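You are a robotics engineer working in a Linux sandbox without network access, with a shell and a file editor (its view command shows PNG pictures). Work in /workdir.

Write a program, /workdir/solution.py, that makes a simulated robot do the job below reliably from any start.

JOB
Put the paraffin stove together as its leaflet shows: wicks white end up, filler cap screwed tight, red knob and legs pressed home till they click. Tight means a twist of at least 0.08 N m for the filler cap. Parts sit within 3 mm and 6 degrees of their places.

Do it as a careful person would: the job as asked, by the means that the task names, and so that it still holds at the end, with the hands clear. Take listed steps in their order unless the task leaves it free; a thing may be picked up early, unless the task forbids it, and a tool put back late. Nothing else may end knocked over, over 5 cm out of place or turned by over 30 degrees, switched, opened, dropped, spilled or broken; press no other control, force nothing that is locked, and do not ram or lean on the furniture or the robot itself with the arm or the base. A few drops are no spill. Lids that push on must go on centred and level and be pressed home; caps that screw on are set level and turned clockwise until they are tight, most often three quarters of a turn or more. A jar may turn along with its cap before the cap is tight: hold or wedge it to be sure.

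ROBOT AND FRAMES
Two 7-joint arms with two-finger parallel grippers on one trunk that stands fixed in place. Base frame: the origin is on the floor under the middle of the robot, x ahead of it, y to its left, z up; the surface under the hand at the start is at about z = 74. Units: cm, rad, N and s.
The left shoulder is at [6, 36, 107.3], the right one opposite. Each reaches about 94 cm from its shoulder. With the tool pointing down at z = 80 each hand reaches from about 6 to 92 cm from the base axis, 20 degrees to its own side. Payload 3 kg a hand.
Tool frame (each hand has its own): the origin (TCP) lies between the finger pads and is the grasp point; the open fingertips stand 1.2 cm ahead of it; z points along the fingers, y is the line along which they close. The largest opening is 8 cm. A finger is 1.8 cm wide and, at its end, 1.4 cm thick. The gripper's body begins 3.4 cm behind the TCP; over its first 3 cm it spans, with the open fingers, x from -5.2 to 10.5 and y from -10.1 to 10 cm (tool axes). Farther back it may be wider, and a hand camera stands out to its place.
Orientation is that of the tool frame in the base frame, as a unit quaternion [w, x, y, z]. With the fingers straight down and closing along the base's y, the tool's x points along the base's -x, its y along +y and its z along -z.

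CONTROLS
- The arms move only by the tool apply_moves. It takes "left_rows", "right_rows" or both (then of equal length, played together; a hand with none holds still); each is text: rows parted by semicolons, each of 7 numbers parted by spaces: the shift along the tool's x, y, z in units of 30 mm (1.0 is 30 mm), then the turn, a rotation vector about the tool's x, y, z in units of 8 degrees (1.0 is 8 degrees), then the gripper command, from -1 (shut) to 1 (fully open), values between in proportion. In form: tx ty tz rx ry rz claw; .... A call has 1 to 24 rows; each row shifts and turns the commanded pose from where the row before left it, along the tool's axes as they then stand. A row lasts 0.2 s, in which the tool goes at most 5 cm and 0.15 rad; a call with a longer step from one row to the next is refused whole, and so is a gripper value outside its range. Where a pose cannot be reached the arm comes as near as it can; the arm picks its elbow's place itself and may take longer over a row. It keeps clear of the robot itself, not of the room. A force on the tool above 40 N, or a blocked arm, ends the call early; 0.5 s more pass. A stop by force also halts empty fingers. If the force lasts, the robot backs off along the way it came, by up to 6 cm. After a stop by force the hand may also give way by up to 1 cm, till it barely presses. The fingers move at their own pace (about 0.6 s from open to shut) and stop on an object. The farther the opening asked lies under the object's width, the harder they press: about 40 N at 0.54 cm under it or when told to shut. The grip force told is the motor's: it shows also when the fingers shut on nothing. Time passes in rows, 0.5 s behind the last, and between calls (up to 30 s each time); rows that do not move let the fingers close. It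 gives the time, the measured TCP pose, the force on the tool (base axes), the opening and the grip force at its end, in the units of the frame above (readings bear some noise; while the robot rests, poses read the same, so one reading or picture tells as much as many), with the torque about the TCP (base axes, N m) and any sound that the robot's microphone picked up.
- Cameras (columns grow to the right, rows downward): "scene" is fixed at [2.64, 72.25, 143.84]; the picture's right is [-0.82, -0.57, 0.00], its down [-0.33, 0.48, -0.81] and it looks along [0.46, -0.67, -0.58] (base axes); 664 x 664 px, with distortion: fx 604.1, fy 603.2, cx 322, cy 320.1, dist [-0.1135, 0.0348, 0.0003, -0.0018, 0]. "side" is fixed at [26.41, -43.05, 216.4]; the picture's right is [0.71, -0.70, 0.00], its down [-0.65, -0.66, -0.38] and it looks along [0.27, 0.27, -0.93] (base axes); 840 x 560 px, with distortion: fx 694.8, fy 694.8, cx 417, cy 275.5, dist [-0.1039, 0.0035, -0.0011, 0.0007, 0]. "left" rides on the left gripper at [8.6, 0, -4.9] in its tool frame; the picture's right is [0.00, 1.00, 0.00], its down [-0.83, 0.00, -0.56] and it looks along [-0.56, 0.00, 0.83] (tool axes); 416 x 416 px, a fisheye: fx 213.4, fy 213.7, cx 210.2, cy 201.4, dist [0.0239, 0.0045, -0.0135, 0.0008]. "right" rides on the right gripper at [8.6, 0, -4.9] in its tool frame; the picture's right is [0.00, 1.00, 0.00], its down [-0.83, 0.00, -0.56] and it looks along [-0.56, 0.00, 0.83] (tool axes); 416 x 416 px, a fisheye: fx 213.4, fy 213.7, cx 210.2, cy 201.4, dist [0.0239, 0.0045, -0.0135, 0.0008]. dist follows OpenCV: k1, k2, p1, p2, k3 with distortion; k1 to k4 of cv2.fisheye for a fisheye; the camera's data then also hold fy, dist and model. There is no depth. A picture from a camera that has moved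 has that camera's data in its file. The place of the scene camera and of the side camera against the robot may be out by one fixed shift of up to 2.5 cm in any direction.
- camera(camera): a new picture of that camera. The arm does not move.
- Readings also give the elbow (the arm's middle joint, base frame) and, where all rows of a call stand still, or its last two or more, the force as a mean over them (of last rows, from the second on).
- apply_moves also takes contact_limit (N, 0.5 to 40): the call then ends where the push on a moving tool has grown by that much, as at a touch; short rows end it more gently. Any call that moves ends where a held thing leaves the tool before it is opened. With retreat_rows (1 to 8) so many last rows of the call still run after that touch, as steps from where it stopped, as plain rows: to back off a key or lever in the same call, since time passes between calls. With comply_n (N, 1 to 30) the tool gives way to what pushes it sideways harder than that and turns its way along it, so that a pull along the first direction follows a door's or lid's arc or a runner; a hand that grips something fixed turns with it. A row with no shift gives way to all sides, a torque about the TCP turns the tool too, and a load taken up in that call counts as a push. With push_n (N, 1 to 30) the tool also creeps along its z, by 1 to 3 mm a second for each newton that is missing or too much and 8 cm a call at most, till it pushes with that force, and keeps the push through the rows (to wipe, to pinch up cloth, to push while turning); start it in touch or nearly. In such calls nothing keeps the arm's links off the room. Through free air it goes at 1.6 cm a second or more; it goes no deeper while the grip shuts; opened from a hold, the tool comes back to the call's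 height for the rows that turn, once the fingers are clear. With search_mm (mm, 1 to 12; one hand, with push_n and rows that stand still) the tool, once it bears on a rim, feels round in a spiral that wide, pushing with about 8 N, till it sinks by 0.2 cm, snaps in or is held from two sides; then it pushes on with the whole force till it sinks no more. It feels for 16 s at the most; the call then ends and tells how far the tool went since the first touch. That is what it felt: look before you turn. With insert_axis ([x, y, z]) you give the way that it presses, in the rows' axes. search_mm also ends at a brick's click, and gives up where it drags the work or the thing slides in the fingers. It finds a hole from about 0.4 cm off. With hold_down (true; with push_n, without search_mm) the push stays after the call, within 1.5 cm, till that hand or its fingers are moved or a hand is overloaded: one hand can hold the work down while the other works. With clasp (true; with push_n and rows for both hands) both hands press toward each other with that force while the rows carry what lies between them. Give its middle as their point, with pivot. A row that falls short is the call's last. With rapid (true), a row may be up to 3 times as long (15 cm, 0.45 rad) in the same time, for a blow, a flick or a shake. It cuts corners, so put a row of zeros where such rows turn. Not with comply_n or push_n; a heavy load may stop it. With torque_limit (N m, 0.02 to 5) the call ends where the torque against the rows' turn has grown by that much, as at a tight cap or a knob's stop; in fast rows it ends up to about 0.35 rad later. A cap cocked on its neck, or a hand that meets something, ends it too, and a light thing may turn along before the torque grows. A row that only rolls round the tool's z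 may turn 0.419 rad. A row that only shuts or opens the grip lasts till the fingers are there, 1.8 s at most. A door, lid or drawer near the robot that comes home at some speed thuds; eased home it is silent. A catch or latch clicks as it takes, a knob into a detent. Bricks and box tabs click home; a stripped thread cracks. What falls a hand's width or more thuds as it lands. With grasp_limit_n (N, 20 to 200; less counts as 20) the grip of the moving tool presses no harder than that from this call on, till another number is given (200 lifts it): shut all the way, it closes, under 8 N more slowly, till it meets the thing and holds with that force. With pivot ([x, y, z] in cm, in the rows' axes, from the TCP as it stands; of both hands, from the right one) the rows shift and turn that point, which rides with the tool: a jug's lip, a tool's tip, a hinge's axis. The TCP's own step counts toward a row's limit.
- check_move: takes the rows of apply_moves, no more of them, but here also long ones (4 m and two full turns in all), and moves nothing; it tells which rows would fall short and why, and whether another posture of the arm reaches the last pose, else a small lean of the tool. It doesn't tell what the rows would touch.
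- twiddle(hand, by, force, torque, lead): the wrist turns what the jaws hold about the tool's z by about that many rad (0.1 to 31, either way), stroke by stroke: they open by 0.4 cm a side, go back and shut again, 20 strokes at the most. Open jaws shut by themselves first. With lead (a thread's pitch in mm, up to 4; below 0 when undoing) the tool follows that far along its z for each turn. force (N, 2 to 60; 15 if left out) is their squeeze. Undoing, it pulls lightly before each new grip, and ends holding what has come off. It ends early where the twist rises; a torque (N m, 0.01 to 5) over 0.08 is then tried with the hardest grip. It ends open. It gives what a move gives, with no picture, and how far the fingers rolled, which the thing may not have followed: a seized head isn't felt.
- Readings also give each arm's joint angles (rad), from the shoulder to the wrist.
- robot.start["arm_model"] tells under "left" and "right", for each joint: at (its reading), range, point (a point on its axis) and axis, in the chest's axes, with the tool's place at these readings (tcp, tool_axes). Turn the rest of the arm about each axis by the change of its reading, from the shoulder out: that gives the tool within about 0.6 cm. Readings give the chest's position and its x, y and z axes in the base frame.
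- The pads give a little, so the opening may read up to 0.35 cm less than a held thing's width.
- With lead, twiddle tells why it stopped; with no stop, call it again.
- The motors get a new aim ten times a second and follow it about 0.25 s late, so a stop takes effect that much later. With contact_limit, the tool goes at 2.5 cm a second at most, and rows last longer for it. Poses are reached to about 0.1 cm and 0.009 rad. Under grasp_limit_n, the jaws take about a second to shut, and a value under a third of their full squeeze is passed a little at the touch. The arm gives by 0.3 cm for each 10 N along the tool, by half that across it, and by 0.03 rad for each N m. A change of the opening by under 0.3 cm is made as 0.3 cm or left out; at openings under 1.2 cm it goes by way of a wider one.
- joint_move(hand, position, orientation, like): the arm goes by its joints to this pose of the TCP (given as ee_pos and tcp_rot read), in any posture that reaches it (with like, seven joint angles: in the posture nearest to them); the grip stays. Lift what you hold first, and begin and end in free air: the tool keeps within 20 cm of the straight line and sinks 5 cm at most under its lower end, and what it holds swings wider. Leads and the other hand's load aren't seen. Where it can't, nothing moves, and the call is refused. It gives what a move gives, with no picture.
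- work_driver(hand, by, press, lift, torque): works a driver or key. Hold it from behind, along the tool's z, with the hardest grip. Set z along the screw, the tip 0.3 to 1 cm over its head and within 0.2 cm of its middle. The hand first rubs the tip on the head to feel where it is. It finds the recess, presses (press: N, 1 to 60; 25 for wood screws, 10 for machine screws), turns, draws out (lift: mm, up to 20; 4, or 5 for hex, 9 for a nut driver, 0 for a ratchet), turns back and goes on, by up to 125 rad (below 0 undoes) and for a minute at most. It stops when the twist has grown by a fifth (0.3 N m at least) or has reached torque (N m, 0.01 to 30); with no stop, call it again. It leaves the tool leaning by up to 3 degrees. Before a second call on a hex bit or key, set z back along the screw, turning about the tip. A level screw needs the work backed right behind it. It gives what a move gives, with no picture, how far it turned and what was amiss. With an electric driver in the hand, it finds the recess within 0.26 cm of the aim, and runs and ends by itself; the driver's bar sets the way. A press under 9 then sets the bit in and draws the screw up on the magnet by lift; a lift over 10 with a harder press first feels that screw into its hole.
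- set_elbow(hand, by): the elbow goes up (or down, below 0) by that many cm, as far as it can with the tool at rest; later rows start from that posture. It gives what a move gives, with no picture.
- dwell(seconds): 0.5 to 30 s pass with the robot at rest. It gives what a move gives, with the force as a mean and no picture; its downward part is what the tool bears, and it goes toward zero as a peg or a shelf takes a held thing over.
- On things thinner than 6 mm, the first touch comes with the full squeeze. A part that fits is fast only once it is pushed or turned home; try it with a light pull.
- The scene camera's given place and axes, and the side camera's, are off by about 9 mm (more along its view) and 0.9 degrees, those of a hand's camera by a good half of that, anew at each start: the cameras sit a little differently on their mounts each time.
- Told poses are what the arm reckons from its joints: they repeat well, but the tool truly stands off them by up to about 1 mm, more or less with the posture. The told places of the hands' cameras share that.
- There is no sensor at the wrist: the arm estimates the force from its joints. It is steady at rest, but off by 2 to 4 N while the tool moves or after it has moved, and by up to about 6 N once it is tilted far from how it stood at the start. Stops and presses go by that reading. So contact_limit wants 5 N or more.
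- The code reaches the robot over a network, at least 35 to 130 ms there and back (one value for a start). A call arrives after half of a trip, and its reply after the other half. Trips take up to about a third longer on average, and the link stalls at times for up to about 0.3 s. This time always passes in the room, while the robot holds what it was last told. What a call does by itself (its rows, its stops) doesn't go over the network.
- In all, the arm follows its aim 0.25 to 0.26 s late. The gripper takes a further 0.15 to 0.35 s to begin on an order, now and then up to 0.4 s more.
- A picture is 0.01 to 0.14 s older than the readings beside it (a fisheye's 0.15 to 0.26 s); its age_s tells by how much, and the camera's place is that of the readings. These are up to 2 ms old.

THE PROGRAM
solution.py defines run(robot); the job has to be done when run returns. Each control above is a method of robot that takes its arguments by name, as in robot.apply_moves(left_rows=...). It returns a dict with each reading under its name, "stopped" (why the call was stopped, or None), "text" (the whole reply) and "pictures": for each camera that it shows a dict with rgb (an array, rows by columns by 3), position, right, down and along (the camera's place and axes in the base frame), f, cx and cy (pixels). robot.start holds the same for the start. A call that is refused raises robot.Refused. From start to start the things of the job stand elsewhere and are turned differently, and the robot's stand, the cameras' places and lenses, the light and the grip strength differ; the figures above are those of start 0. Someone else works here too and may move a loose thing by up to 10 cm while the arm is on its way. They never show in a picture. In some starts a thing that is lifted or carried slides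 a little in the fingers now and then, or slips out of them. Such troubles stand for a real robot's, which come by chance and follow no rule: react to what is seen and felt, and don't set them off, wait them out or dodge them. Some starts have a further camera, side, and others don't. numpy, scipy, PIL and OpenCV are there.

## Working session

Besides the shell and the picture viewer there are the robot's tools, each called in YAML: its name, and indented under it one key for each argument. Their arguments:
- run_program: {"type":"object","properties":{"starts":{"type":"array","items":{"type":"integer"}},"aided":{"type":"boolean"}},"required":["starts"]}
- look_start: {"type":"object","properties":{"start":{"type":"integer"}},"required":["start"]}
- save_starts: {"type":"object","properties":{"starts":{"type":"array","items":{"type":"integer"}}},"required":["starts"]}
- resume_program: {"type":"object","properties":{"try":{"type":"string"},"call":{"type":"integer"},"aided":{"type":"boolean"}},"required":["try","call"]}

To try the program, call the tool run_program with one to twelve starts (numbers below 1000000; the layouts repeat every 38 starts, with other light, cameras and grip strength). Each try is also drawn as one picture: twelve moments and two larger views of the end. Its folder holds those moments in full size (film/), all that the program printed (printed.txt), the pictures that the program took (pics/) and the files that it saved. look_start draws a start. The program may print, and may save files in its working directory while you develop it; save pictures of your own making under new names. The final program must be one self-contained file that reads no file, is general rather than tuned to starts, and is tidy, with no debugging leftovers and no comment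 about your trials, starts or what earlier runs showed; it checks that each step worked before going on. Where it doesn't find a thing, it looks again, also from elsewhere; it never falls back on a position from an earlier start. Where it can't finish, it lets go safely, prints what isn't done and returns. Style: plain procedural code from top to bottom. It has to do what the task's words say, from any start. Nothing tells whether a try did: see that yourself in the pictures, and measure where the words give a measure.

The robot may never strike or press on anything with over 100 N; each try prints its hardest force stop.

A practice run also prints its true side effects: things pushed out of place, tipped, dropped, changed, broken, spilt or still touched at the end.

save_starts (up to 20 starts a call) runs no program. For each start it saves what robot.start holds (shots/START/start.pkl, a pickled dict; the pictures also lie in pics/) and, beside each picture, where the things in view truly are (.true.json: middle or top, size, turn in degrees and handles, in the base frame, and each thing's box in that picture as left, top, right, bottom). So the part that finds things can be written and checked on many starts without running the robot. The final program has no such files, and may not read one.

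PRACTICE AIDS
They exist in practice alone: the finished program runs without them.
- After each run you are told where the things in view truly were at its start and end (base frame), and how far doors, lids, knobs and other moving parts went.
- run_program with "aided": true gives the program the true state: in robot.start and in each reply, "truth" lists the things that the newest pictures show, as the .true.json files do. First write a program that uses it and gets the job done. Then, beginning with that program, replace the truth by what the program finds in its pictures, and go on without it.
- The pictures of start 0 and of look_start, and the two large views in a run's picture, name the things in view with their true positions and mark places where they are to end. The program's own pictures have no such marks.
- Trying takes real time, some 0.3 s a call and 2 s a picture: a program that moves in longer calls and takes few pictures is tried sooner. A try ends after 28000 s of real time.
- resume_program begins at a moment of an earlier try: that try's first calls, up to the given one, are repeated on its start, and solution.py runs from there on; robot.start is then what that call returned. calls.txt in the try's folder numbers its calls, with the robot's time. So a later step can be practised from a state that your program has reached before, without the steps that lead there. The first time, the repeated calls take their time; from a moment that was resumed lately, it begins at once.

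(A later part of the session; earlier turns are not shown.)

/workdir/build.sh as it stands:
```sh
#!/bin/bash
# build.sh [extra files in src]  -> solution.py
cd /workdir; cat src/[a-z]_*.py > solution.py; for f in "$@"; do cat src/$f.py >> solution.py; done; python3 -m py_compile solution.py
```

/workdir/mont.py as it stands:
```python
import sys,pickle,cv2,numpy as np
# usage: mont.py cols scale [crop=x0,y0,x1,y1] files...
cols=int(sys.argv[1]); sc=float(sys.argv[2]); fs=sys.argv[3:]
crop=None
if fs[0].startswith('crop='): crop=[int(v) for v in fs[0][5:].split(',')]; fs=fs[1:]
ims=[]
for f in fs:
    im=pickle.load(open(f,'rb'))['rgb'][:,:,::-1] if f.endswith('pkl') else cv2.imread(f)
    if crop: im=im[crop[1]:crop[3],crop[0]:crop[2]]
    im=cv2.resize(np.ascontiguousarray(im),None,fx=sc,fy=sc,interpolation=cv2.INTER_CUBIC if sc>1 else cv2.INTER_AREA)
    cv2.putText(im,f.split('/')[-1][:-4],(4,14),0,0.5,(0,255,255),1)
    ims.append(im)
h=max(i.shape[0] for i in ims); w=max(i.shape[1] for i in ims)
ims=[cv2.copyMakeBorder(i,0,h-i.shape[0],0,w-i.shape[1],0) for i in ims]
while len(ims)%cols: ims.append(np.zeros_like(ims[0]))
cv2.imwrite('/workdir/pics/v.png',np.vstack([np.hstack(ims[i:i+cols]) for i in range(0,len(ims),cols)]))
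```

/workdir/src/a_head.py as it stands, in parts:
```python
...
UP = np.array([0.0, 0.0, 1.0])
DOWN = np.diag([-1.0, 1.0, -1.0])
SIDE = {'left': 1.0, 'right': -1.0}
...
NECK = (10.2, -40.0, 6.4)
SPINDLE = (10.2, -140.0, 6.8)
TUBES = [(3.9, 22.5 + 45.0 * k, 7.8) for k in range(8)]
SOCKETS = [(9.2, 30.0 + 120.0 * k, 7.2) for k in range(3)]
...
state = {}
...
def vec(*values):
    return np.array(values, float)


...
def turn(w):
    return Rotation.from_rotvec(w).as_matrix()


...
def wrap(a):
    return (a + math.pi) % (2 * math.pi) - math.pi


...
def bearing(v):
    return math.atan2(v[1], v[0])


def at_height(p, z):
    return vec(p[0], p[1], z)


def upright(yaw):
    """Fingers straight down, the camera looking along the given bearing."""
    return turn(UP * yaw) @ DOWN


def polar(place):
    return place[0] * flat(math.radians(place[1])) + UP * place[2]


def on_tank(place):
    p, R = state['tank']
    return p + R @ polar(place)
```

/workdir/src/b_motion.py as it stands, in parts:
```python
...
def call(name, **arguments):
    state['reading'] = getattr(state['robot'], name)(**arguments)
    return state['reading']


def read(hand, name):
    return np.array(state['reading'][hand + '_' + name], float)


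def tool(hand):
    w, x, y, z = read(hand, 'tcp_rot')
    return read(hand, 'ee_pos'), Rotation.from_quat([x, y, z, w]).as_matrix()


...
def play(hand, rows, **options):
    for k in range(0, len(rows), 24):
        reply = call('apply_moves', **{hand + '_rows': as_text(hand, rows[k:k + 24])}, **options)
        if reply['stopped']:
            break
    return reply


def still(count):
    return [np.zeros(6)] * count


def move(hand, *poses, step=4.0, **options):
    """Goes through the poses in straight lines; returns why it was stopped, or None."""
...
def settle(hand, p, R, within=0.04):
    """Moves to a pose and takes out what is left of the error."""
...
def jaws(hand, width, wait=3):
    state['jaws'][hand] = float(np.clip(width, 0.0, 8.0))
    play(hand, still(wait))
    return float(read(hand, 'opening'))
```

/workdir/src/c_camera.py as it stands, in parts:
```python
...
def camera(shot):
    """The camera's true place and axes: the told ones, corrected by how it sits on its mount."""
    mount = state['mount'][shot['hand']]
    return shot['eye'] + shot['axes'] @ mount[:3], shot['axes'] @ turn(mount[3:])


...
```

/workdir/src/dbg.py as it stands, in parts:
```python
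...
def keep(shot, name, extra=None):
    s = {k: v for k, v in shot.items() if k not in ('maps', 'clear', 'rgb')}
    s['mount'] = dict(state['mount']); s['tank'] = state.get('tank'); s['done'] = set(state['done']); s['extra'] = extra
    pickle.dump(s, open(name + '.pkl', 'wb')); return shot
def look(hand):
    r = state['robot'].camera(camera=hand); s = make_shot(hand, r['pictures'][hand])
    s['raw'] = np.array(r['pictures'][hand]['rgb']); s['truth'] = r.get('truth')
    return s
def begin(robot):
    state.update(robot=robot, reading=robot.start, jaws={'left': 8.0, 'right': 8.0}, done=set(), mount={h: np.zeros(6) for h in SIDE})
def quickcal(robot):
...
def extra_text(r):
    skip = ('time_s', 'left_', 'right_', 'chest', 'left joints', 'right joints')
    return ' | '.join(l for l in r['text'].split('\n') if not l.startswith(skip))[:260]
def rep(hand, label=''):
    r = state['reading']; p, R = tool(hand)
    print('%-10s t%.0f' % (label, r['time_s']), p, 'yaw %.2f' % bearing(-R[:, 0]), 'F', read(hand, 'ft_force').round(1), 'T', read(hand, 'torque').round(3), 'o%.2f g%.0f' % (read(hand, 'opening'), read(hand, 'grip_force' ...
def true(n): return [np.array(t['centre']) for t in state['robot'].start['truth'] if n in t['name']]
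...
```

run_program:
  starts: [28]
  aided: true

```text
start 28: the program ran to its end; ended at 59 s after 40 calls; force stops 0; side effects: none; picture: runs/009_start28/film.png
truly, at the start (base frame, cm): stove tank middle [60.2, 1.9, 79.1], turned -91.0 degrees; wick middle [51.0, -15.5, 77.5], turned -91.0 degrees; wick middle [51.0, -19.5, 77.5], turned -91.0 degrees; wick middle [50.9, -23.5, 77.5], turned -91.0 degrees; wick middle [50.9, -27.5, 77.5], turned -91.0 degrees; wick middle [56.0, -15.5, 77.5], turned -91.0 degrees; wick middle [56.0, -19.5, 77.5], turned -91.0 degrees; wick middle [55.9, -23.5, 77.5], turned -91.0 degrees; heat shield middle [75.5, -37.6, 79.8], turned 165.0 degrees; wick middle [55.9, -27.5, 77.5], turned -91.0 degrees; inner flame sleeve middle [54.5, -36.5, 79.5], turned -128.0 degrees; outer flame sleeve middle [82.0, -4.0, 79.0], turned 80.0 degrees; pan support middle [72.4, 39.2, 76.6], turned -122.0 degrees; stove leg middle [52.1, 35.5, 81.5], turned -91.0 degrees; stove leg middle [52.0, 30.0, 81.5], turned -91.0 degrees; filler cap middle [54.7, 20.2, 76.1], turned 115.0 degrees
truly, at the end (base frame, cm): stove tank middle [60.2, 1.9, 79.1], turned -90.0 degrees; wick middle [51.0, -15.5, 77.5], turned -91.0 degrees; wick middle [51.0, -19.5, 77.5], turned -91.0 degrees; wick middle [50.9, -23.5, 77.5], turned -91.0 degrees; wick middle [50.9, -27.5, 77.5], turned -91.0 degrees; wick middle [56.0, -15.5, 77.5], turned -91.0 degrees; wick middle [56.0, -19.5, 77.5], turned -91.0 degrees; wick middle [55.9, -23.5, 77.5], turned -91.0 degrees; heat shield middle [75.5, -37.6, 79.8], turned 165.0 degrees; wick middle [55.9, -27.5, 77.5], turned -91.0 degrees; inner flame sleeve middle [54.5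, -36.5, 79.5], turned -128.0 degrees; outer flame sleeve middle [82.0, -4.0, 79.0], turned 80.0 degrees; pan support middle [72.4, 39.2, 76.6], turned -122.0 degrees; stove leg middle [52.1, 35.5, 81.5], turned -91.0 degrees; stove leg middle [51.7, 30.5, 81.5], turned -93.0 degrees; filler cap middle [53.6, -5.9, 81.7], turned 161.0 degrees
[60.19  1.87 75.16]
neck [53.53 -5.86 81.56]
-2.2812028621026146
y0 0.8603897914871785
at cap     t41 [54.71 20.2  76.92] yaw 0.26 F [-4.  -0.5  5.3] T [-0.18 -0.33 -0.14] o4.50 g0   
time_s: 41.2
left_ee_pos: [54.71, 20.2, 76.92]
left_tcp_rot: [-0.002, -0.13, 0.991, -0.001]
left_ft_force: [-4.0, -0.5, 5.3]
left_torque: [-0.18, -0.33, -0.14]
left_opening: 4.5
left_grip_force: 0.0
left_joint angles: [0.251, 0.492, 0.052, 2.318, -0.061, 0.335, 0.616]
left_elbow: [27.41, 30.1, 131.3]
right_ee_pos: [51.96, -36.83, 104.93]
right_tcp_rot: [0.0, -0.002, 1.0, 0.0]
right_ft_force: [1.2, 1.5, -0.2]
right_torque: [-0.14, 0.14, -0.07]
right_opening: 8.0
right_grip_force: 0.0
right_joint angles: [0.08, -0.237, -0.096, 2.393, -0.028, 0.986, 0.0]
right_elbow: [6.6, -36.7, 139.9]
left joints allow a turn about the tool's z of: [5.061, -2.269]
chest position: [0.01, 0.0, 107.3]
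chest axes: [[1.0, 0.0, 0.0], [0.0, 1.0, 0.0], [0.0, 0.0, 1.0]]
['stopped', 'text', 'time_s', 'left_ee_pos', 'left_tcp_rot', 'left_ft_force', 'left_torque', 'left_opening', 'left_grip_force', 'left_joint angles', 'left_elbow', 'right_ee_pos', 'right_tcp_rot', 'right_ft_force', 'right_torque', 'right_opening', 'right_grip_force', 'right_joint angles', 'right_elbow', "left joints allow a turn about the tool's z of", 'chest position', 'chest axes', 'truth', 'pictures']
shut       t43 [54.69 20.2  76.91] yaw 0.26 F [-0.5 -2.1 -0.5] T [ 0.33 -0.01  0.05] o2.86 g32   
over       t48 [53.65 -5.89 84.23] yaw 1.45 F [1.6 1.1 0.3] T [-0.07  0.17  0.22] o2.86 g32   
touch      t50 [53.52 -5.79 82.9 ] yaw 1.46 F [ 0.6 -0.5 -1.9] T [0.22 0.06 0.18] o2.86 g32 stopped in row 10 (left hand): the force on the tool changed by as much as was asked; the commanded pose now lies on the row's line, as far along as the tool got  stopped in row 10 (left hand): the force on the tool changed by as much as was asked; the commanded pose now lies on the row's line, as far along as the tool got
push       t52 [53.52 -5.82 82.52] yaw 1.46 F [-0.3  2.9  0.6] T [0.17 0.15 0.03] o2.86 g32   
stroke0    t53 [53.55 -5.83 82.51] yaw 1.05 F [2.3 0.3 0.5] T [0.17 0.15 0.12] o2.86 g32 stopped in row 3 (left hand): the torque grew by the amount asked; the commanded pose is now the measured one  stopped in row 3 (left hand): the torque grew by the amount asked; the commanded pose is now the measured one
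rest       t54 [53.55 -5.83 82.51] yaw 1.05 F [ 2.  -0.4  1.1] T [0.17 0.13 0.12] o2.86 g32
```

```bash
cd /workdir && cat >> src/dbg.py <<'EOF'
def now(n):
    T = state['robot'].camera(camera='scene').get('truth') or []
    for h in SIDE:
        if not any(n in t['name'] for t in T): T = T + (state['robot'].camera(camera=h).get('truth') or [])
    return [(t['centre'], t['yaw'], t['tilt'], *[(k, t[k]) for k in t if k not in ('name', 'centre', 'yaw', 'tilt', 'size', 'box', 'foot_top_z')]) for t in T if n in t['name']]
EOF
sed -i "s/skip = ('time_s', 'left_', 'right_', 'chest', 'left joints', 'right joints')/skip = ('time_s', 'left_', 'right_', 'chest', 'left joints', 'right joints', 'stopped in')/; s/r.get('stopped') or '',/(r.get('stopped') or '')[:90],/; s/\[:260\]/[:400]/" src/dbg.py
cat > src/e6.py <<'EOF'
def run(robot):
    begin(robot); quickcal(robot)
    h = 'left'
    c, TR = state['tank']; print(c)
    cap = true('filler cap')[0]
    neck = on_tank(NECK); print('neck', neck)
    y0 = wrap(bearing(neck - c) + math.pi)
    R = upright(-0.8)
    jaws(h, 4.5, 1)
    move(h, (at_height(cap, 95), R), (at_height(cap, 80), R)); move(h, (at_height(cap, 77.1), R), step=1.0); rep(h, 'at cap')
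    jaws(h, 0); rep(h, 'shut')
    move(h, (at_height(cap, 90), R))
    R = upright(y0 + 0.55)
    move(h, (at_height(neck, 90), R), (at_height(neck, 84.2), R)); settle(h, at_height(neck, 84.2), R); rep(h, 'over')
    move(h, (at_height(neck, 81.6), R), step=0.2, contact_limit=6); rep(h, 'touch'); print(now('cap'))
    play(h, still(3), push_n=6); rep(h, 'push'); print(now('cap'))
    for k in range(9):
        call('twiddle', hand=h, by=1.1, force=15, torque=0.12, lead=2); rep(h, 'tw%d' % k); print(now('cap'), now('tank'))
        state['jaws'][h] = float(read(h, 'opening'))
        p, _ = tool(h); move(h, (at_height(neck, p[2]), R))
    p, R = tool(h); move(h, (p + UP * 5, R)); keep(look(h), 'end')
    move(h, (p + UP * 20 + vec(0, 20, 0), R))
EOF
./build.sh dbg e6
```

```text
(no output)
```

run_program:
  starts: [28]
  aided: true

```text
start 28: the program ran to its end; ended at 151 s after 76 calls; force stops 0; side effects: none; picture: runs/010_start28/film.png
truly, at the start (base frame, cm): stove tank middle [60.2, 1.9, 79.1], turned -91.0 degrees; wick middle [51.0, -15.5, 77.5], turned -91.0 degrees; wick middle [51.0, -19.5, 77.5], turned -91.0 degrees; wick middle [50.9, -23.5, 77.5], turned -91.0 degrees; wick middle [50.9, -27.5, 77.5], turned -91.0 degrees; wick middle [56.0, -15.5, 77.5], turned -91.0 degrees; wick middle [56.0, -19.5, 77.5], turned -91.0 degrees; wick middle [55.9, -23.5, 77.5], turned -91.0 degrees; heat shield middle [75.5, -37.6, 79.8], turned 165.0 degrees; wick middle [55.9, -27.5, 77.5], turned -91.0 degrees; inner flame sleeve middle [54.5, -36.5, 79.5], turned -128.0 degrees; outer flame sleeve middle [82.0, -4.0, 79.0], turned 80.0 degrees; pan support middle [72.4, 39.2, 76.6], turned -122.0 degrees; stove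 leg middle [52.1, 35.5, 81.5], turned -91.0 degrees; stove leg middle [52.0, 30.0, 81.5], turned -91.0 degrees; filler cap middle [54.7, 20.2, 76.1], turned 115.0 degrees
truly, at the end (base frame, cm): stove tank middle [60.3, 1.9, 79.1], turned -90.0 degrees; wick middle [51.0, -15.5, 77.5], turned -91.0 degrees; wick middle [51.0, -19.5, 77.5], turned -91.0 degrees; wick middle [50.9, -23.5, 77.5], turned -91.0 degrees; wick middle [50.9, -27.5, 77.5], turned -91.0 degrees; wick middle [56.0, -15.5, 77.5], turned -91.0 degrees; wick middle [56.0, -19.5, 77.5], turned -91.0 degrees; wick middle [55.9, -23.5, 77.5], turned -91.0 degrees; heat shield middle [75.5, -37.6, 79.8], turned 165.0 degrees; wick middle [55.9, -27.5, 77.5], turned -91.0 degrees; inner flame sleeve middle [54.5, -36.5, 79.5], turned -128.0 degrees; outer flame sleeve middle [82.0, -4.0, 79.0], turned 80.0 degrees; pan support middle [72.4, 39.2, 76.6], turned -122.0 degrees; stove leg middle [52.1, 35.5, 81.5], turned -91.0 degrees; stove leg middle [52.0, 30.0, 81.5], turned -91.0 degrees; filler cap middle [53.7, -6.0, 81.4], turned 34.0 degrees
[60.29  1.88 75.16]
neck [53.64 -5.86 81.56]
at cap     t41 [54.71 20.2  77.13] yaw -0.80 F [-1.4 -1.5 -0.6] T [ 0.3  -0.31  0.03] o4.50 g0   
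shut       t42 [54.71 20.2  77.12] yaw -0.80 F [-1.3 -1.5 -0.6] T [ 0.32 -0.3   0.02] o2.85 g32   
over       t52 [53.64 -5.86 84.29] yaw 1.41 F [ 1.5 -0.1 -1.9] T [0.   0.21 0.05] o2.85 g32   
touch      t55 [53.61 -5.86 83.27] yaw 1.41 F [0.8 0.4 0.1] T [0.15 0.2  0.03] o2.85 g32 stopped in row 7 (left hand): the force on the tool changed by as much as was asked; the c  
[([53.7, -5.9, 82.3], -119.0, 1)]
push       t56 [53.57 -5.86 83.14] yaw 1.41 F [-3.7  3.3  6. ] T [0.07 0.2  0.13] o2.85 g32   
[([53.7, -5.9, 82.2], -119.0, 0)]
tw0        t63 [53.62 -5.93 82.51] yaw 0.31 F [ 0.  -1.5  1.1] T [ 0.14 -0.1   0.33] o4.46 g0   fingers rolled: 1.1 | strokes: 2
[([53.7, -5.9, 81.7], 178.0, 0)] [([60.3, 1.9, 79.1], -90.0, 0)]
tw1        t73 [53.68 -5.92 82.48] yaw 0.32 F [ 2.5 -0.5  0.6] T [0.32 0.32 0.15] o4.50 g0   fingers rolled: 1.1 | strokes: 2
[([53.7, -5.9, 81.7], 115.0, 0)] [([60.3, 1.9, 79.1], -90.0, 0)]
tw2        t84 [53.7  -5.92 82.53] yaw 0.31 F [1.4 0.8 1.2] T [-0.06  0.2   0.16] o4.50 g0   fingers rolled: 1.1 | strokes: 2
[([53.7, -5.9, 81.7], 52.0, 0)] [([60.3, 1.9, 79.1], -90.0, 0)]
tw3        t94 [53.69 -5.91 82.44] yaw 0.31 F [ 1.5 -1.5 -0.4] T [0.18 0.19 0.01] o4.48 g0   fingers rolled: 1.1 | strokes: 2
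[([53.7, -5.9, 81.6], -11.0, 0)] [([60.3, 1.9, 79.1], -90.0, 0)]
tw4        t104 [53.64 -5.88 82.45] yaw 0.31 F [ 1.7 -0.9 -0.2] T [ 0.1   0.1  -0.02] o4.51 g0   fingers rolled: 1.1 | strokes: 2
[([53.6, -5.9, 81.6], -74.0, 0)] [([60.2, 1.9, 79.1], -90.0, 0)]
tw5        t114 [53.59 -5.93 82.37] yaw 0.31 F [ 1.4 -0.8  0.9] T [ 0.22  0.17 -0.13] o4.48 g0   fingers rolled: 1.1 | strokes: 2
[([53.7, -5.9, 81.5], -137.0, 0)] [([60.3, 1.9, 79.1], -90.0, 0)]
tw6        t124 [53.69 -5.91 82.37] yaw 0.31 F [ 1.5 -0.9 -1.7] T [0.17 0.1  0.03] o4.51 g0   fingers rolled: 1.1 | strokes: 2
[([53.7, -5.9, 81.5], 160.0, 0)] [([60.3, 1.9, 79.1], -90.0, 0)]
tw7        t134 [53.69 -5.89 82.34] yaw 0.32 F [ 3.  -1.1  0.8] T [0.13 0.29 0.06] o4.46 g0   fingers rolled: 1.1 | strokes: 2
[([53.7, -5.9, 81.5], 97.0, 0)] [([60.3, 1.9, 79.1], -90.0, 0)]
tw8        t145 [53.75 -5.93 82.33] yaw 0.31 F [ 2.2 -1.7  0.1] T [0.11 0.37 0.09] o4.51 g0   fingers rolled: 1.1 | strokes: 2
[([53.7, -6.0, 81.4], 34.0, 0)] [([60.3, 1.9, 79.1], -90.0, 0)]
```

```bash
cd /workdir && cat > src/e6.py <<'EOF'
def run(robot):
    begin(robot); quickcal(robot)
    h = 'left'
    c, TR = state['tank']; print(c)
    cap = true('filler cap')[0]
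    neck = on_tank(NECK); print('neck', neck)
    y0 = wrap(bearing(neck - c) + math.pi)
    R = upright(-0.8)
    jaws(h, 4.5, 1)
    move(h, (at_height(cap, 95), R), (at_height(cap, 80), R)); move(h, (at_height(cap, 77.1), R), step=1.0)
    jaws(h, 0)
    move(h, (at_height(cap, 90), R))
    R = upright(y0 + 0.55)
    move(h, (at_height(neck, 90), R), (at_height(neck, 84.2), R)); settle(h, at_height(neck, 84.2), R); rep(h, 'over')
    move(h, (at_height(neck, 83.6), R), step=0.2)
    play(h, still(3), push_n=8, search_mm=4); rep(h, 'search'); print(now('cap'))
    for k in range(20):
        r = call('twiddle', hand=h, by=1.1, force=15, torque=0.12, lead=2)
        odd = 'fingers rolled: 1.1 |' not in extra_text(r) or not extra_text(r).startswith('fingers') or not extra_text(r).endswith('2')
        if odd or k % 4 == 0: rep(h, 'tw%d' % k); print(now('cap'), now('tank'))
        state['jaws'][h] = float(read(h, 'opening'))
        if odd:
            print({k: v for k, v in r.items() if not k.startswith(('left', 'right', 'chest', 'truth', 'text'))})
            break
        p, _ = tool(h); move(h, (at_height(neck, p[2]), R))
    p, R = tool(h); move(h, (p + UP * 5, R)); keep(look(h), 'end')
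    move(h, (p + UP * 12, R))
    # knob
    knob = vec(65.06, 21.47, 0); R = upright(-0.8); jaws(h, 4.5, 1)
    move(h, (at_height(knob, 95), R), (at_height(knob, 80), R)); move(h, (at_height(knob, 76.9), R), step=1.0)
    jaws(h, 0); rep(h, 'knob'); move(h, (at_height(knob, 92), R))
    sp = on_tank(SPINDLE); R = upright(wrap(bearing(sp - c) + math.pi)); print(sp)
    move(h, (at_height(sp, 92), R), (at_height(sp, 84.5), R)); settle(h, at_height(sp, 84.3), R); keep(look(h), 'kover')
    move(h, (at_height(sp, 81.6), R), step=0.2, contact_limit=6); rep(h, 'touch')
    for f in (6, 12, 18, 25):
        play(h, still(5), push_n=f); rep(h, 'push%d' % f)
    p, R = tool(h)
    move(h, (p + UP * 0.6, R), step=0.1, contact_limit=6); rep(h, 'pull')
    jaws(h, 4.0); move(h, (p + UP * 4, R)); keep(look(h), 'kend'); move(h, (p + UP * 15, R))
EOF
./build.sh dbg e6
```

```text
(no output)
```

run_program:
  starts: [28]
  aided: true

```text
start 28: the program ran to its end; ended at 216 s after 91 calls; force stops 0; side effects: none; picture: runs/011_start28/film.png
truly, at the start (base frame, cm): stove tank middle [60.2, 1.9, 79.1], turned -91.0 degrees; wick middle [51.0, -15.5, 77.5], turned -91.0 degrees; wick middle [51.0, -19.5, 77.5], turned -91.0 degrees; wick middle [50.9, -23.5, 77.5], turned -91.0 degrees; wick middle [50.9, -27.5, 77.5], turned -91.0 degrees; wick middle [56.0, -15.5, 77.5], turned -91.0 degrees; wick middle [56.0, -19.5, 77.5], turned -91.0 degrees; wick middle [55.9, -23.5, 77.5], turned -91.0 degrees; heat shield middle [75.5, -37.6, 79.8], turned 165.0 degrees; wick middle [55.9, -27.5, 77.5], turned -91.0 degrees; inner flame sleeve middle [54.5, -36.5, 79.5], turned -128.0 degrees; outer flame sleeve middle [82.0, -4.0, 79.0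], turned 80.0 degrees; pan support middle [72.4, 39.2, 76.6], turned -122.0 degrees; stove leg middle [52.1, 35.5, 81.5], turned -91.0 degrees; stove leg middle [52.0, 30.0, 81.5], turned -91.0 degrees; filler cap middle [54.7, 20.2, 76.1], turned 115.0 degrees
truly, at the end (base frame, cm): stove tank middle [60.2, 1.9, 79.1], turned -91.0 degrees; wick middle [51.0, -15.5, 77.5], turned -91.0 degrees; wick middle [51.0, -19.5, 77.5], turned -91.0 degrees; wick middle [50.9, -23.5, 77.5], turned -91.0 degrees; wick middle [50.9, -27.5, 77.5], turned -91.0 degrees; wick middle [56.0, -15.5, 77.5], turned -91.0 degrees; wick middle [56.0, -19.5, 77.5], turned -91.0 degrees; wick middle [55.9, -23.5, 77.5], turned -91.0 degrees; heat shield middle [75.5, -37.6, 79.8], turned 165.0 degrees; wick middle [55.9, -27.5, 77.5], turned -91.0 degrees; inner flame sleeve middle [54.5, -36.5, 79.5], turned -128.0 degrees; outer flame sleeve middle [82.0, -4.0, 79.0], turned 80.0 degrees; pan support middle [72.4, 39.2, 76.6], turned -122.0 degrees; stove leg middle [52.1, 35.5, 81.5], turned -91.0 degrees; stove leg middle [52.0, 30.0, 81.5], turned -91.0 degrees; filler cap middle [53.6, -5.8, 81.4], turned -115.0 degrees
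[60.29  1.88 75.16]
neck [53.64 -5.86 81.56]
over       t52 [53.64 -5.86 84.29] yaw 1.41 F [ 1.5 -0.1 -1.9] T [0.   0.21 0.05] o2.85 g32   
search     t61 [53.42 -5.8  82.71] yaw 1.42 F [ 1.  -0.5  0. ] T [ 0.09  0.08 -0.03] o2.85 g33 stopped in row 3 (left hand): it sank and bears again, or is held from two sides; the comm  the left tool went since the first touch: [-0.17, 0.07, -0.44]
[([53.5, -5.8, 81.7], -119.0, 0)]
tw0        t68 [53.44 -5.83 82.68] yaw 0.31 F [ 0.6  0.2 -2. ] T [0.08 0.09 0.21] o4.46 g0   fingers rolled: 1.1 | strokes: 2
[([53.5, -5.8, 81.7], 178.0, 0)] [([60.2, 1.9, 79.1], -91.0, 0)]
tw4        t108 [53.69 -5.88 82.61] yaw 0.31 F [ 1.3  0.  -0.4] T [0.21 0.06 0.21] o4.50 g0   fingers rolled: 1.1 | strokes: 2
[([53.7, -5.9, 81.6], -75.0, 0)] [([60.3, 1.9, 79.1], -90.0, 0)]
tw8        t148 [53.65 -5.9  82.49] yaw 0.31 F [ 0.8  0.  -0.2] T [0.27 0.13 0.02] o4.50 g0   fingers rolled: 1.1 | strokes: 2
[([53.7, -5.9, 81.4], 34.0, 0)] [([60.3, 1.9, 79.1], -90.0, 0)]
tw11       t184 [53.57 -5.81 82.48] yaw 1.09 F [0.8 0.1 0.6] T [0.02 0.1  0.01] o4.46 g0 the twist at the wrist rose to the torque asked for  fingers rolled: 0.209 | strokes: 2 | stopped: the twist at the wrist rose to the torque asked for
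[([53.6, -5.9, 81.4], -115.0, 0)] [([60.2, 1.9, 79.1], -90.0, 0)]
{'stopped': 'the twist at the wrist rose to the torque asked for', 'time_s': 184.1, 'fingers rolled': 0.209, 'strokes': 2, 'pictures': {}}
knob       t195 [65.1  21.42 76.97] yaw -0.80 F [ 3.1  0.3 -0.6] T [-0.01  0.33  0.16] o2.69 g32   
[53.83  9.77 81.97]
touch      t205 [53.79  9.71 83.55] yaw -0.88 F [-0.2 -4.7 -1.2] T [0.4  0.05 0.06] o2.69 g32 stopped in row 6 (left hand): the force on the tool changed by as much as was asked; the c  
push6      t207 [53.79  9.68 82.69] yaw -0.88 F [-1.4 -5.9  1.7] T [ 0.35 -0.06  0.  ] o2.69 g32   
push12     t208 [53.81  9.67 82.67] yaw -0.88 F [-4.5 -4.2 10.8] T [0.38 0.01 0.01] o2.69 g32   
push18     t210 [53.83  9.64 82.56] yaw -0.88 F [-5.9 -2.8 14.9] T [ 0.41  0.04 -0.06] o2.69 g32  {'heard': 'snap'} heard: snap
push25     t211 [53.84  9.62 82.43] yaw -0.88 F [-10.   -2.8  26.5] T [ 0.4   0.18 -0.01] o2.69 g32   
pull       t212 [53.85  9.63 82.43] yaw -0.88 F [-1.3 -3.4 -1.1] T [ 0.51 -0.14 -0.08] o2.67 g32 stopped in row 1 (left hand): the force on the tool changed by as much as was asked; the c
```

```bash
cd /workdir
cat > src/e7.py <<'EOF'
def run(robot):
    begin(robot); quickcal(robot)
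    c, TR = state['tank']; print(c)
    move('left', (vec(c[0] - 8, c[1] + 38, 105), DOWN))
    h = 'right'
    W = sorted(true('wick'), key=lambda v: -v[1] * 10 + v[0])
    for k, (w, off) in enumerate(zip(W[:3], (0, 0.15, 0.3))):
        R = upright(math.pi / 2); jaws(h, 2.2, 1)
        move(h, (at_height(w, 92), R), (at_height(w, 82), R)); settle(h, at_height(w, 82), R); move(h, (at_height(w, 79.5), R), step=1.0)
        jaws(h, 0); rep(h, 'wick')
        move(h, (at_height(w, 84), R), step=1.0); rep(h, 'lift'); move(h, (at_height(w, 92), R)); keep(look(h), 'wheld%d' % k)
        t = on_tank(TUBES[k]) + vec(off, 0, 0); y = bearing(t - c) + math.pi / 2; y = 0.85 + wrap(2 * (y - 0.85)) / 2; R = upright(y); print(t)
        move(h, (at_height(t, 92), R), (at_height(t, 88), R)); settle(h, at_height(t, 88), R); keep(look(h), 'wover%d' % k)
        move(h, (at_height(t, 84.3), R), step=0.2, contact_limit=5); rep(h, 'touch')
        if k: play(h, still(3), push_n=6, search_mm=4); rep(h, 'search')
        else: play(h, still(3), push_n=6); rep(h, 'push')
        jaws(h, 1.8); p, _ = tool(h); move(h, (p + UP * 6, R)); keep(look(h), 'wend%d' % k)
        print([v for v in now('wick') if v[0][2] > 78 or v[2] > 2], now('tank'))
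    move(h, (at_height(p, 100), R))
EOF
./build.sh dbg e7
```

```text
(no output)
```

run_program:
  starts: [28]
  aided: true

```text
start 28: the program ran to its end; ended at 143 s after 97 calls; force stops 0; side effects: none; picture: runs/012_start28/film.png
truly, at the start (base frame, cm): stove tank middle [60.2, 1.9, 79.1], turned -91.0 degrees; wick middle [51.0, -15.5, 77.5], turned -91.0 degrees; wick middle [51.0, -19.5, 77.5], turned -91.0 degrees; wick middle [50.9, -23.5, 77.5], turned -91.0 degrees; wick middle [50.9, -27.5, 77.5], turned -91.0 degrees; wick middle [56.0, -15.5, 77.5], turned -91.0 degrees; wick middle [56.0, -19.5, 77.5], turned -91.0 degrees; wick middle [55.9, -23.5, 77.5], turned -91.0 degrees; heat shield middle [75.5, -37.6, 79.8], turned 165.0 degrees; wick middle [55.9, -27.5, 77.5], turned -91.0 degrees; inner flame sleeve middle [54.5, -36.5, 79.5], turned -128.0 degrees; outer flame sleeve middle [82.0, -4.0, 79.0], turned 80.0 degrees; pan support middle [72.4, 39.2, 76.6], turned -122.0 degrees; stove leg middle [52.1, 35.5, 81.5], turned -91.0 degrees; stove leg middle [52.0, 30.0, 81.5], turned -91.0 degrees; filler cap middle [54.7, 20.2, 76.1], turned 115.0 degrees
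truly, at the end (base frame, cm): stove tank middle [60.2, 1.9, 79.1], turned -91.0 degrees; wick middle [61.6, -1.8, 83.9], turned -158.0 degrees; wick middle [63.8, 3.3, 83.9], turned -88.0 degrees; wick middle [50.9, -23.5, 77.5], turned -91.0 degrees; wick middle [50.9, -27.5, 77.5], turned -91.0 degrees; wick middle [63.8, 0.3, 83.9], turned -112.0 degrees; wick middle [56.0, -19.5, 77.5], turned -91.0 degrees; wick middle [55.9, -23.5, 77.5], turned -91.0 degrees; heat shield middle [75.5, -37.6, 79.8], turned 165.0 degrees; wick middle [55.9, -27.5, 77.5], turned -91.0 degrees; inner flame sleeve middle [54.5, -36.5, 79.5], turned -128.0 degrees; outer flame sleeve middle [82.0, -4.0, 79.0], turned 80.0 degrees; pan support middle [72.4, 39.2, 76.6], turned -122.0 degrees; stove leg middle [52.1, 35.5, 81.5], turned -91.0 degrees; stove leg middle [52.0, 30.0, 81.5], turned -91.0 degrees; filler cap middle [54.7, 20.2, 76.1], turned 115.0 degrees
[60.28  1.85 75.22]
wick       t50 [ 50.95 -15.53  79.44] yaw 1.57 F [ 0.2  0.  -0.2] T [-0.17  0.1   0.05] o0.86 g32   
lift       t52 [ 50.99 -15.56  83.99] yaw 1.57 F [ 2.  -0.1 -1.5] T [-0.04  0.19  0.02] o0.86 g32   
[61.74 -1.78 83.01]
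touch      t62 [61.79 -1.73 86.99] yaw 0.39 F [0.1 0.1 2.9] T [0.02 0.09 0.18] o0.86 g32 stopped in row 7 (right hand): the force on the tool changed by as much as was asked; the   
push       t63 [61.74 -1.74 86.92] yaw 0.39 F [-2.1  0.8  5. ] T [0.07 0.1  0.17] o0.86 g32   
[([61.7, -1.7, 83.9], -158.0, 0)] [([60.2, 1.9, 79.1], -91.0, 0)]
wick       t78 [ 56.03 -15.57  79.53] yaw 1.57 F [0.9 1.1 1.9] T [-0.09  0.15  0.23] o0.86 g32   
lift       t79 [ 55.95 -15.47  84.  ] yaw 1.57 F [0.3 0.4 0.4] T [-0.02 -0.01  0.05] o0.86 g32   
[64.02  0.31 83.01]
touch      t89 [63.91  0.37 86.92] yaw 1.18 F [-1.9  1.  -0.5] T [0.01 0.25 0.01] o0.86 g32 stopped in row 8 (right hand): the force on the tool changed by as much as was asked; the   
search     t108 [63.83  0.61 85.83] yaw 1.18 F [ 1.5 -0.2  3.2] T [-0.13  0.09  0.07] o0.86 g32   the right tool went since the first touch: [-0.06, 0.25, -0.09]
[([61.6, -1.8, 83.9], -158.0, 0), ([63.8, 0.3, 83.9], -112.0, 0)] [([60.2, 1.9, 79.1], -91.0, 0)]
wick       t121 [ 51.02 -19.49  79.53] yaw 1.57 F [ 0.9 -0.3  2.6] T [0.1  0.07 0.26] o0.86 g32   
lift       t123 [ 50.99 -19.53  83.98] yaw 1.58 F [1.6 1.3 0.1] T [-0.13  0.09  0.06] o0.86 g33   
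[64.21  3.29 83.02]
touch      t133 [64.2   3.34 87.29] yaw 1.92 F [1.  1.5 1.7] T [-0.17  0.09  0.27] o0.85 g32 stopped in row 7 (right hand): the force on the tool changed by as much as was asked; the   
search     t138 [63.84  3.4  85.91] yaw 1.92 F [-0.6 -0.6  1.6] T [0.08 0.1  0.28] o0.85 g32 stopped in row 3 (right hand): it sank and bears again, or is held from two sides; the com  the right tool went since the first touch: [-0.37, 0.06, -1.4]
[([61.6, -1.8, 83.9], -158.0, 0), ([63.8, 3.3, 83.9], -88.0, 0), ([63.8, 0.3, 83.9], -112.0, 0)] [([60.2, 1.9, 79.1], -91.0, 0)]
```

```bash
cd /workdir
cat > src/e8.py <<'EOF'
def fold(h, y, period=math.pi):
    m = -0.3 * SIDE[h]
    return m + wrap((y - m) * 2 * math.pi / period) * period / 2 / math.pi
def run(robot):
    begin(robot); quickcal(robot)
    c, TR = state['tank']; print(c); c = vec(60.23, 1.88, 75.2)
    move('left', (vec(c[0] - 8, c[1] + 38, 105), DOWN))
    h = 'right'
    def carry(name, mid, off, z, yaw, gap, hang, rel, top=108):
        R = upright(yaw); p = at_height(mid, z) + R[:, 1] * off; jaws(h, gap, 1)
        move(h, (at_height(p, top), R), (p + UP * 3, R)); move(h, (p, R), step=1.0); rep(h, 'at')
        jaws(h, 0); rep(h, name); print(now(name))
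        move(h, (p + UP * 3, R), step=1.0); move(h, (at_height(p, top), R)); play(h, still(3)); rep(h, 'lift'); print(now(name)); keep(look(h), name + '_held')
        t = at_height(c, 81.55 + hang) + R[:, 1] * off
        move(h, (at_height(t, top), R), (t + UP * 2.5, R)); settle(h, t + UP * 2.5, R); print(now(name)); keep(look(h), name + '_over')
        move(h, (t - UP * 0.6, R), step=0.2, contact_limit=5); rep(h, 'touch'); print(t, now(name))
        play(h, still(3), push_n=5); rep(h, 'push')
        jaws(h, rel); p, _ = tool(h); move(h, (p + UP * 3, R), step=1); move(h, (at_height(p, top), R)); keep(look(h), name + '_end'); print(now(name), now('tank'))
    carry('inner', true('inner')[0], 0, 82.8, 0, 8, 7.6, 7)
    carry('outer', vec(81.25, -4, 0) if 0 else true('outer')[0], -5.15, 82.9, 0, 3.5, 8.0, 1.3)
    carry('shield', true('shield')[0], 7.32, 84.7, 0, 3.5, 9.5, 1.3)
    move(h, (vec(c[0] - 8, c[1] - 38, 108), DOWN))
    h = 'left'
    for k, y in enumerate((30.0, 35.5, 41.0)):
        w = vec(52.0 + 0.096 * k, y, 0); R = upright(-math.pi / 2); jaws(h, 3, 1)
        move(h, (at_height(w, 108), R), (at_height(w, 90), R)); settle(h, at_height(w, 90), R); move(h, (at_height(w, 85.3), R), step=1.0)
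        jaws(h, 0); rep(h, 'leg')
        move(h, (at_height(w, 90), R), step=1.0); move(h, (at_height(w, 106), R)); keep(look(h), 'lheld%d' % k)
        t = c + turn(UP * math.radians(-90.6)) @ polar(SOCKETS[k]); R = upright(fold(h, bearing(t - c))); print(t)
        move(h, (at_height(t, 106), R), (at_height(t, 93.5), R)); settle(h, at_height(t, 93.5), R); keep(look(h), 'lover%d' % k)
        move(h, (at_height(t, 89.5), R), step=0.2, contact_limit=5); rep(h, 'touch')
        for f in (8, 14, 20, 26):
            r = play(h, still(5), push_n=f)
            if r.get('heard') or f == 26 or f == 8: rep(h, 'push%d' % f)
            if r.get('heard'): break
        jaws(h, 2.5); p, _ = tool(h); move(h, (at_height(p, 106), R))
    print(now('leg'), now('tank'))
    pan = true('pan')[0]; a = math.radians(-122)
    keep(look(h), 'lend')
    R = upright(0); move(h, (at_height(pan, 106) - vec(8, 0, 0), R)); keep(look(h), 'pan')
EOF
./build.sh dbg e8
```

```text
(no output)
```

run_program:
  starts: [28]
  aided: true

```text
start 28: the program ran to its end; ended at 248 s after 176 calls; force stops 0; side effects: none; picture: runs/013_start28/film.png
truly, at the start (base frame, cm): stove tank middle [60.2, 1.9, 79.1], turned -91.0 degrees; wick middle [51.0, -15.5, 77.5], turned -91.0 degrees; wick middle [51.0, -19.5, 77.5], turned -91.0 degrees; wick middle [50.9, -23.5, 77.5], turned -91.0 degrees; wick middle [50.9, -27.5, 77.5], turned -91.0 degrees; wick middle [56.0, -15.5, 77.5], turned -91.0 degrees; wick middle [56.0, -19.5, 77.5], turned -91.0 degrees; wick middle [55.9, -23.5, 77.5], turned -91.0 degrees; heat shield middle [75.5, -37.6, 79.8], turned 165.0 degrees; wick middle [55.9, -27.5, 77.5], turned -91.0 degrees; inner flame sleeve middle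 [54.5, -36.5, 79.5], turned -128.0 degrees; outer flame sleeve middle [82.0, -4.0, 79.0], turned 80.0 degrees; pan support middle [72.4, 39.2, 76.6], turned -122.0 degrees; stove leg middle [52.1, 35.5, 81.5], turned -91.0 degrees; stove leg middle [52.0, 30.0, 81.5], turned -91.0 degrees; filler cap middle [54.7, 20.2, 76.1], turned 115.0 degrees
truly, at the end (base frame, cm): stove tank middle [60.2, 1.9, 79.1], turned -91.0 degrees; wick middle [51.0, -15.5, 77.5], turned -91.0 degrees; wick middle [51.0, -19.5, 77.5], turned -91.0 degrees; wick middle [50.9, -23.5, 77.5], turned -91.0 degrees; wick middle [50.9, -27.5, 77.5], turned -91.0 degrees; wick middle [56.0, -15.5, 77.5], turned -91.0 degrees; wick middle [56.0, -19.5, 77.5], turned -91.0 degrees; wick middle [55.9, -23.5, 77.5], turned -91.0 degrees; heat shield middle [75.9, -36.9, 79.8], turned 153.0 degrees; wick middle [55.9, -27.5, 77.5], turned -91.0 degrees; inner flame sleeve middle [60.2, 2.0, 85.9], turned -128.0 degrees; outer flame sleeve middle [81.6, -4.2, 79.1], turned 89.0 degrees; pan support middle [72.4, 39.2, 76.6], turned -122.0 degrees; stove leg middle [64.9, 9.8, 86.7], turned 58.0 degrees; stove leg middle [64.7, -6.1, 86.7], turned -61.0 degrees; filler cap middle [54.7, 20.2, 76.1], turned 115.0 degrees
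 -1.   1.5] T [0.1  0.06 0.21] o0.00 g23   
[([81.6, -4.2, 79.1], 89.0, 12)] [([60.2, 1.9, 79.1], -91.0, 0)]
at         t106 [ 75.51 -30.3   84.69] yaw -0.01 F [ 2.1 -0.2 -0.2] T [0.01 0.18 0.15] o3.50 g0   
shield     t108 [ 75.5  -30.3   84.66] yaw -0.01 F [ 1.7 -0.5 -0.3] T [0.15 0.12 0.23] o0.40 g32   
[([75.1, -37.1, 79.9], 161.0, 6)]
lift       t113 [ 75.45 -30.3  108.  ] yaw 0.00 F [ 0.  -0.2 -0.8] T [0.13 0.01 0.13] o0.00 g26   
[([75.8, -36.8, 79.8], 153.0, 9)]
[([75.8, -36.8, 79.8], 153.0, 9)]
touch      t125 [60.19  9.26 90.54] yaw 0.00 F [1.9 0.3 1.9] T [-0.04  0.3   0.23] o0.00 g25   
[60.23  9.2  91.05] [([75.8, -36.8, 79.8], 153.0, 9)]
push       t126 [60.21  9.28 90.2 ] yaw 0.00 F [ 2.4 -1.   0.8] T [0.09 0.28 0.19] o0.00 g25   
[([75.8, -36.8, 79.8], 153.0, 9)] [([60.2, 1.9, 79.1], -91.0, 0)]
leg        t146 [52.01 30.06 85.31] yaw -1.57 F [ 1.2  0.6 -0.6] T [0.   0.13 0.01] o1.14 g33   
[64.75 -6.14 82.4 ]
touch      t161 [64.68 -6.11 90.59] yaw -1.06 F [0.6 0.5 0.1] T [-0.23  0.08  0.11] o1.14 g32 stopped in row 18 (left hand): the force on the tool changed by as much as was asked; the   
push8      t163 [64.7  -6.13 90.57] yaw -1.06 F [-0.8  0.6  6.7] T [-0.17  0.21  0.09] o1.14 g32   
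push20     t166 [64.72 -6.18 90.48] yaw -1.06 F [-6.3  4.6 19.7] T [-0.12  0.24  0.21] o1.14 g32  {'heard': 'snap'} heard: snap
leg        t182 [52.12 35.5  85.32] yaw -1.57 F [1.2 0.8 1.4] T [-0.05  0.22  0.04] o1.14 g32   
[64.91  9.8  82.4 ]
touch      t200 [64.89  9.79 90.64] yaw 1.04 F [0.1 0.7 0.2] T [ 0.1   0.04 -0.04] o1.14 g32 stopped in row 19 (left hand): the force on the tool changed by as much as was asked; the   
push8      t201 [64.96  9.72 90.59] yaw 1.04 F [-1.7  1.6  7.1] T [ 0.15  0.15 -0.03] o1.14 g32   
push20     t204 [64.95  9.72 90.47] yaw 1.04 F [-7.3  2.6 20.6] T [0.12 0.31 0.16] o1.14 g32  {'heard': 'snap'} heard: snap
leg        t221 [52.16 41.03 85.31] yaw -1.57 F [ 1.4 -0.2  0.3] T [0.08 0.06 0.12] o1.14 g32   
[51.03  1.98 82.4 ]
touch      t236 [51.02  2.02 90.55] yaw -0.01 F [1.5 0.3 1.2] T [-0.06  0.05  0.28] o1.14 g32 stopped in row 17 (left hand): the force on the tool changed by as much as was asked; the   
push8      t238 [51.05  1.97 90.53] yaw -0.01 F [0.2 1.2 7.1] T [0.02 0.14 0.31] o1.14 g32   
push20     t241 [51.08  1.95 90.43] yaw -0.01 F [-3.2  3.4 20.7] T [-0.09  0.24  0.03] o1.14 g32  {'heard': 'snap'} heard: snap
[([64.9, 9.8, 86.7], 58.0, 0), ([64.7, -6.1, 86.7], -61.0, 0)] [([60.2, 1.9, 79.1], -91.0, 0)]
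```

```bash
cd /workdir && head -24 runs/013_start28/printed.txt | cut -c1-190; python3 mont.py 4 0.8 runs/013_start28/{inner_held,inner_over,inner_end,outer_held,lheld0,lover0,lover2,pan}.pkl
```

```text
[60.13  1.88 75.16]
at         t43 [ 54.5  -36.46  82.75] yaw -0.00 F [1.5 0.  0.3] T [-0.09  0.07  0.1 ] o8.00 g0   
inner      t44 [ 54.46 -36.55  82.77] yaw -0.00 F [0.3 0.3 0.2] T [-0.11 -0.07  0.23] o5.63 g32   
[([54.5, -36.5, 79.5], -128.0, 0)]
lift       t49 [ 54.42 -36.58 107.94] yaw 0.00 F [0.1 0.2 0.6] T [-0.06 -0.04 -0.02] o5.63 g31   
[([54.4, -36.5, 104.7], -128.0, 0)]
[([60.1, 1.9, 88.4], -128.0, 0)]
touch      t61 [60.18  1.89 89.17] yaw 0.00 F [ 0.2 -0.2  1.3] T [0.04 0.04 0.09] o5.63 g32 stopped in row 15 (right hand): the force on the tool changed by as much as was asked; the  
[60.23  1.88 89.15] [([60.2, 1.9, 85.9], -128.0, 0)]
push       t62 [60.2   1.9  89.17] yaw 0.00 F [ 0.1 -0.7  5.1] T [-0.01  0.14  0.09] o5.63 g32   
[([60.2, 1.9, 85.9], -128.0, 0)] [([60.2, 1.9, 79.1], -91.0, 0)]
at         t77 [82.01 -9.2  82.91] yaw 0.00 F [ 1.6 -0.2  1.2] T [0.03 0.12 0.19] o3.54 g0   
outer      t79 [82.   -9.2  82.92] yaw 0.00 F [2.3 0.5 0.9] T [0.05 0.23 0.2 ] o0.29 g32   
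[([81.3, -4.0, 79.2], 88.0, 10)]
lift       t83 [81.86 -9.15 93.23] yaw -0.01 F [0.6 0.1 0.4] T [ 0.08 -0.04  0.1 ] o0.00 g23   
[([81.6, -4.2, 79.1], 89.0, 12)]
[([81.6, -4.2, 79.1], 89.0, 12)]
touch      t93 [60.21 -3.24 88.89] yaw -0.00 F [ 1.3 -1.1  1.1] T [-0.01  0.15  0.35] o0.00 g23   
[60.23 -3.27 89.55] [([81.6, -4.2, 79.1], 89.0, 12)]
push       t95 [60.2  -3.25 88.57] yaw -0.00 F [ 1.2 -1.   1.5] T [0.1  0.06 0.21] o0.00 g23   
[([81.6, -4.2, 79.1], 89.0, 12)] [([60.2, 1.9, 79.1], -91.0, 0)]
at         t106 [ 75.51 -30.3   84.69] yaw -0.01 F [ 2.1 -0.2 -0.2] T [0.01 0.18 0.15] o3.50 g0   
shield     t108 [ 75.5  -30.3   84.66] yaw -0.01 F [ 1.7 -0.5 -0.3] T [0.15 0.12 0.23] o0.40 g32   
[([75.1, -37.1, 79.9], 161.0, 6)]Traceback (most recent call last):
  File "/workdir/mont.py", line 8, in <module>
    im=pickle.load(open(f,'rb'))['rgb'][:,:,::-1] if f.endswith('pkl') else cv2.imread(f)
       ~~~~~~~~~~~~~~~~~~~~~~~~~^^^^^^^
KeyError: 'rgb'
```

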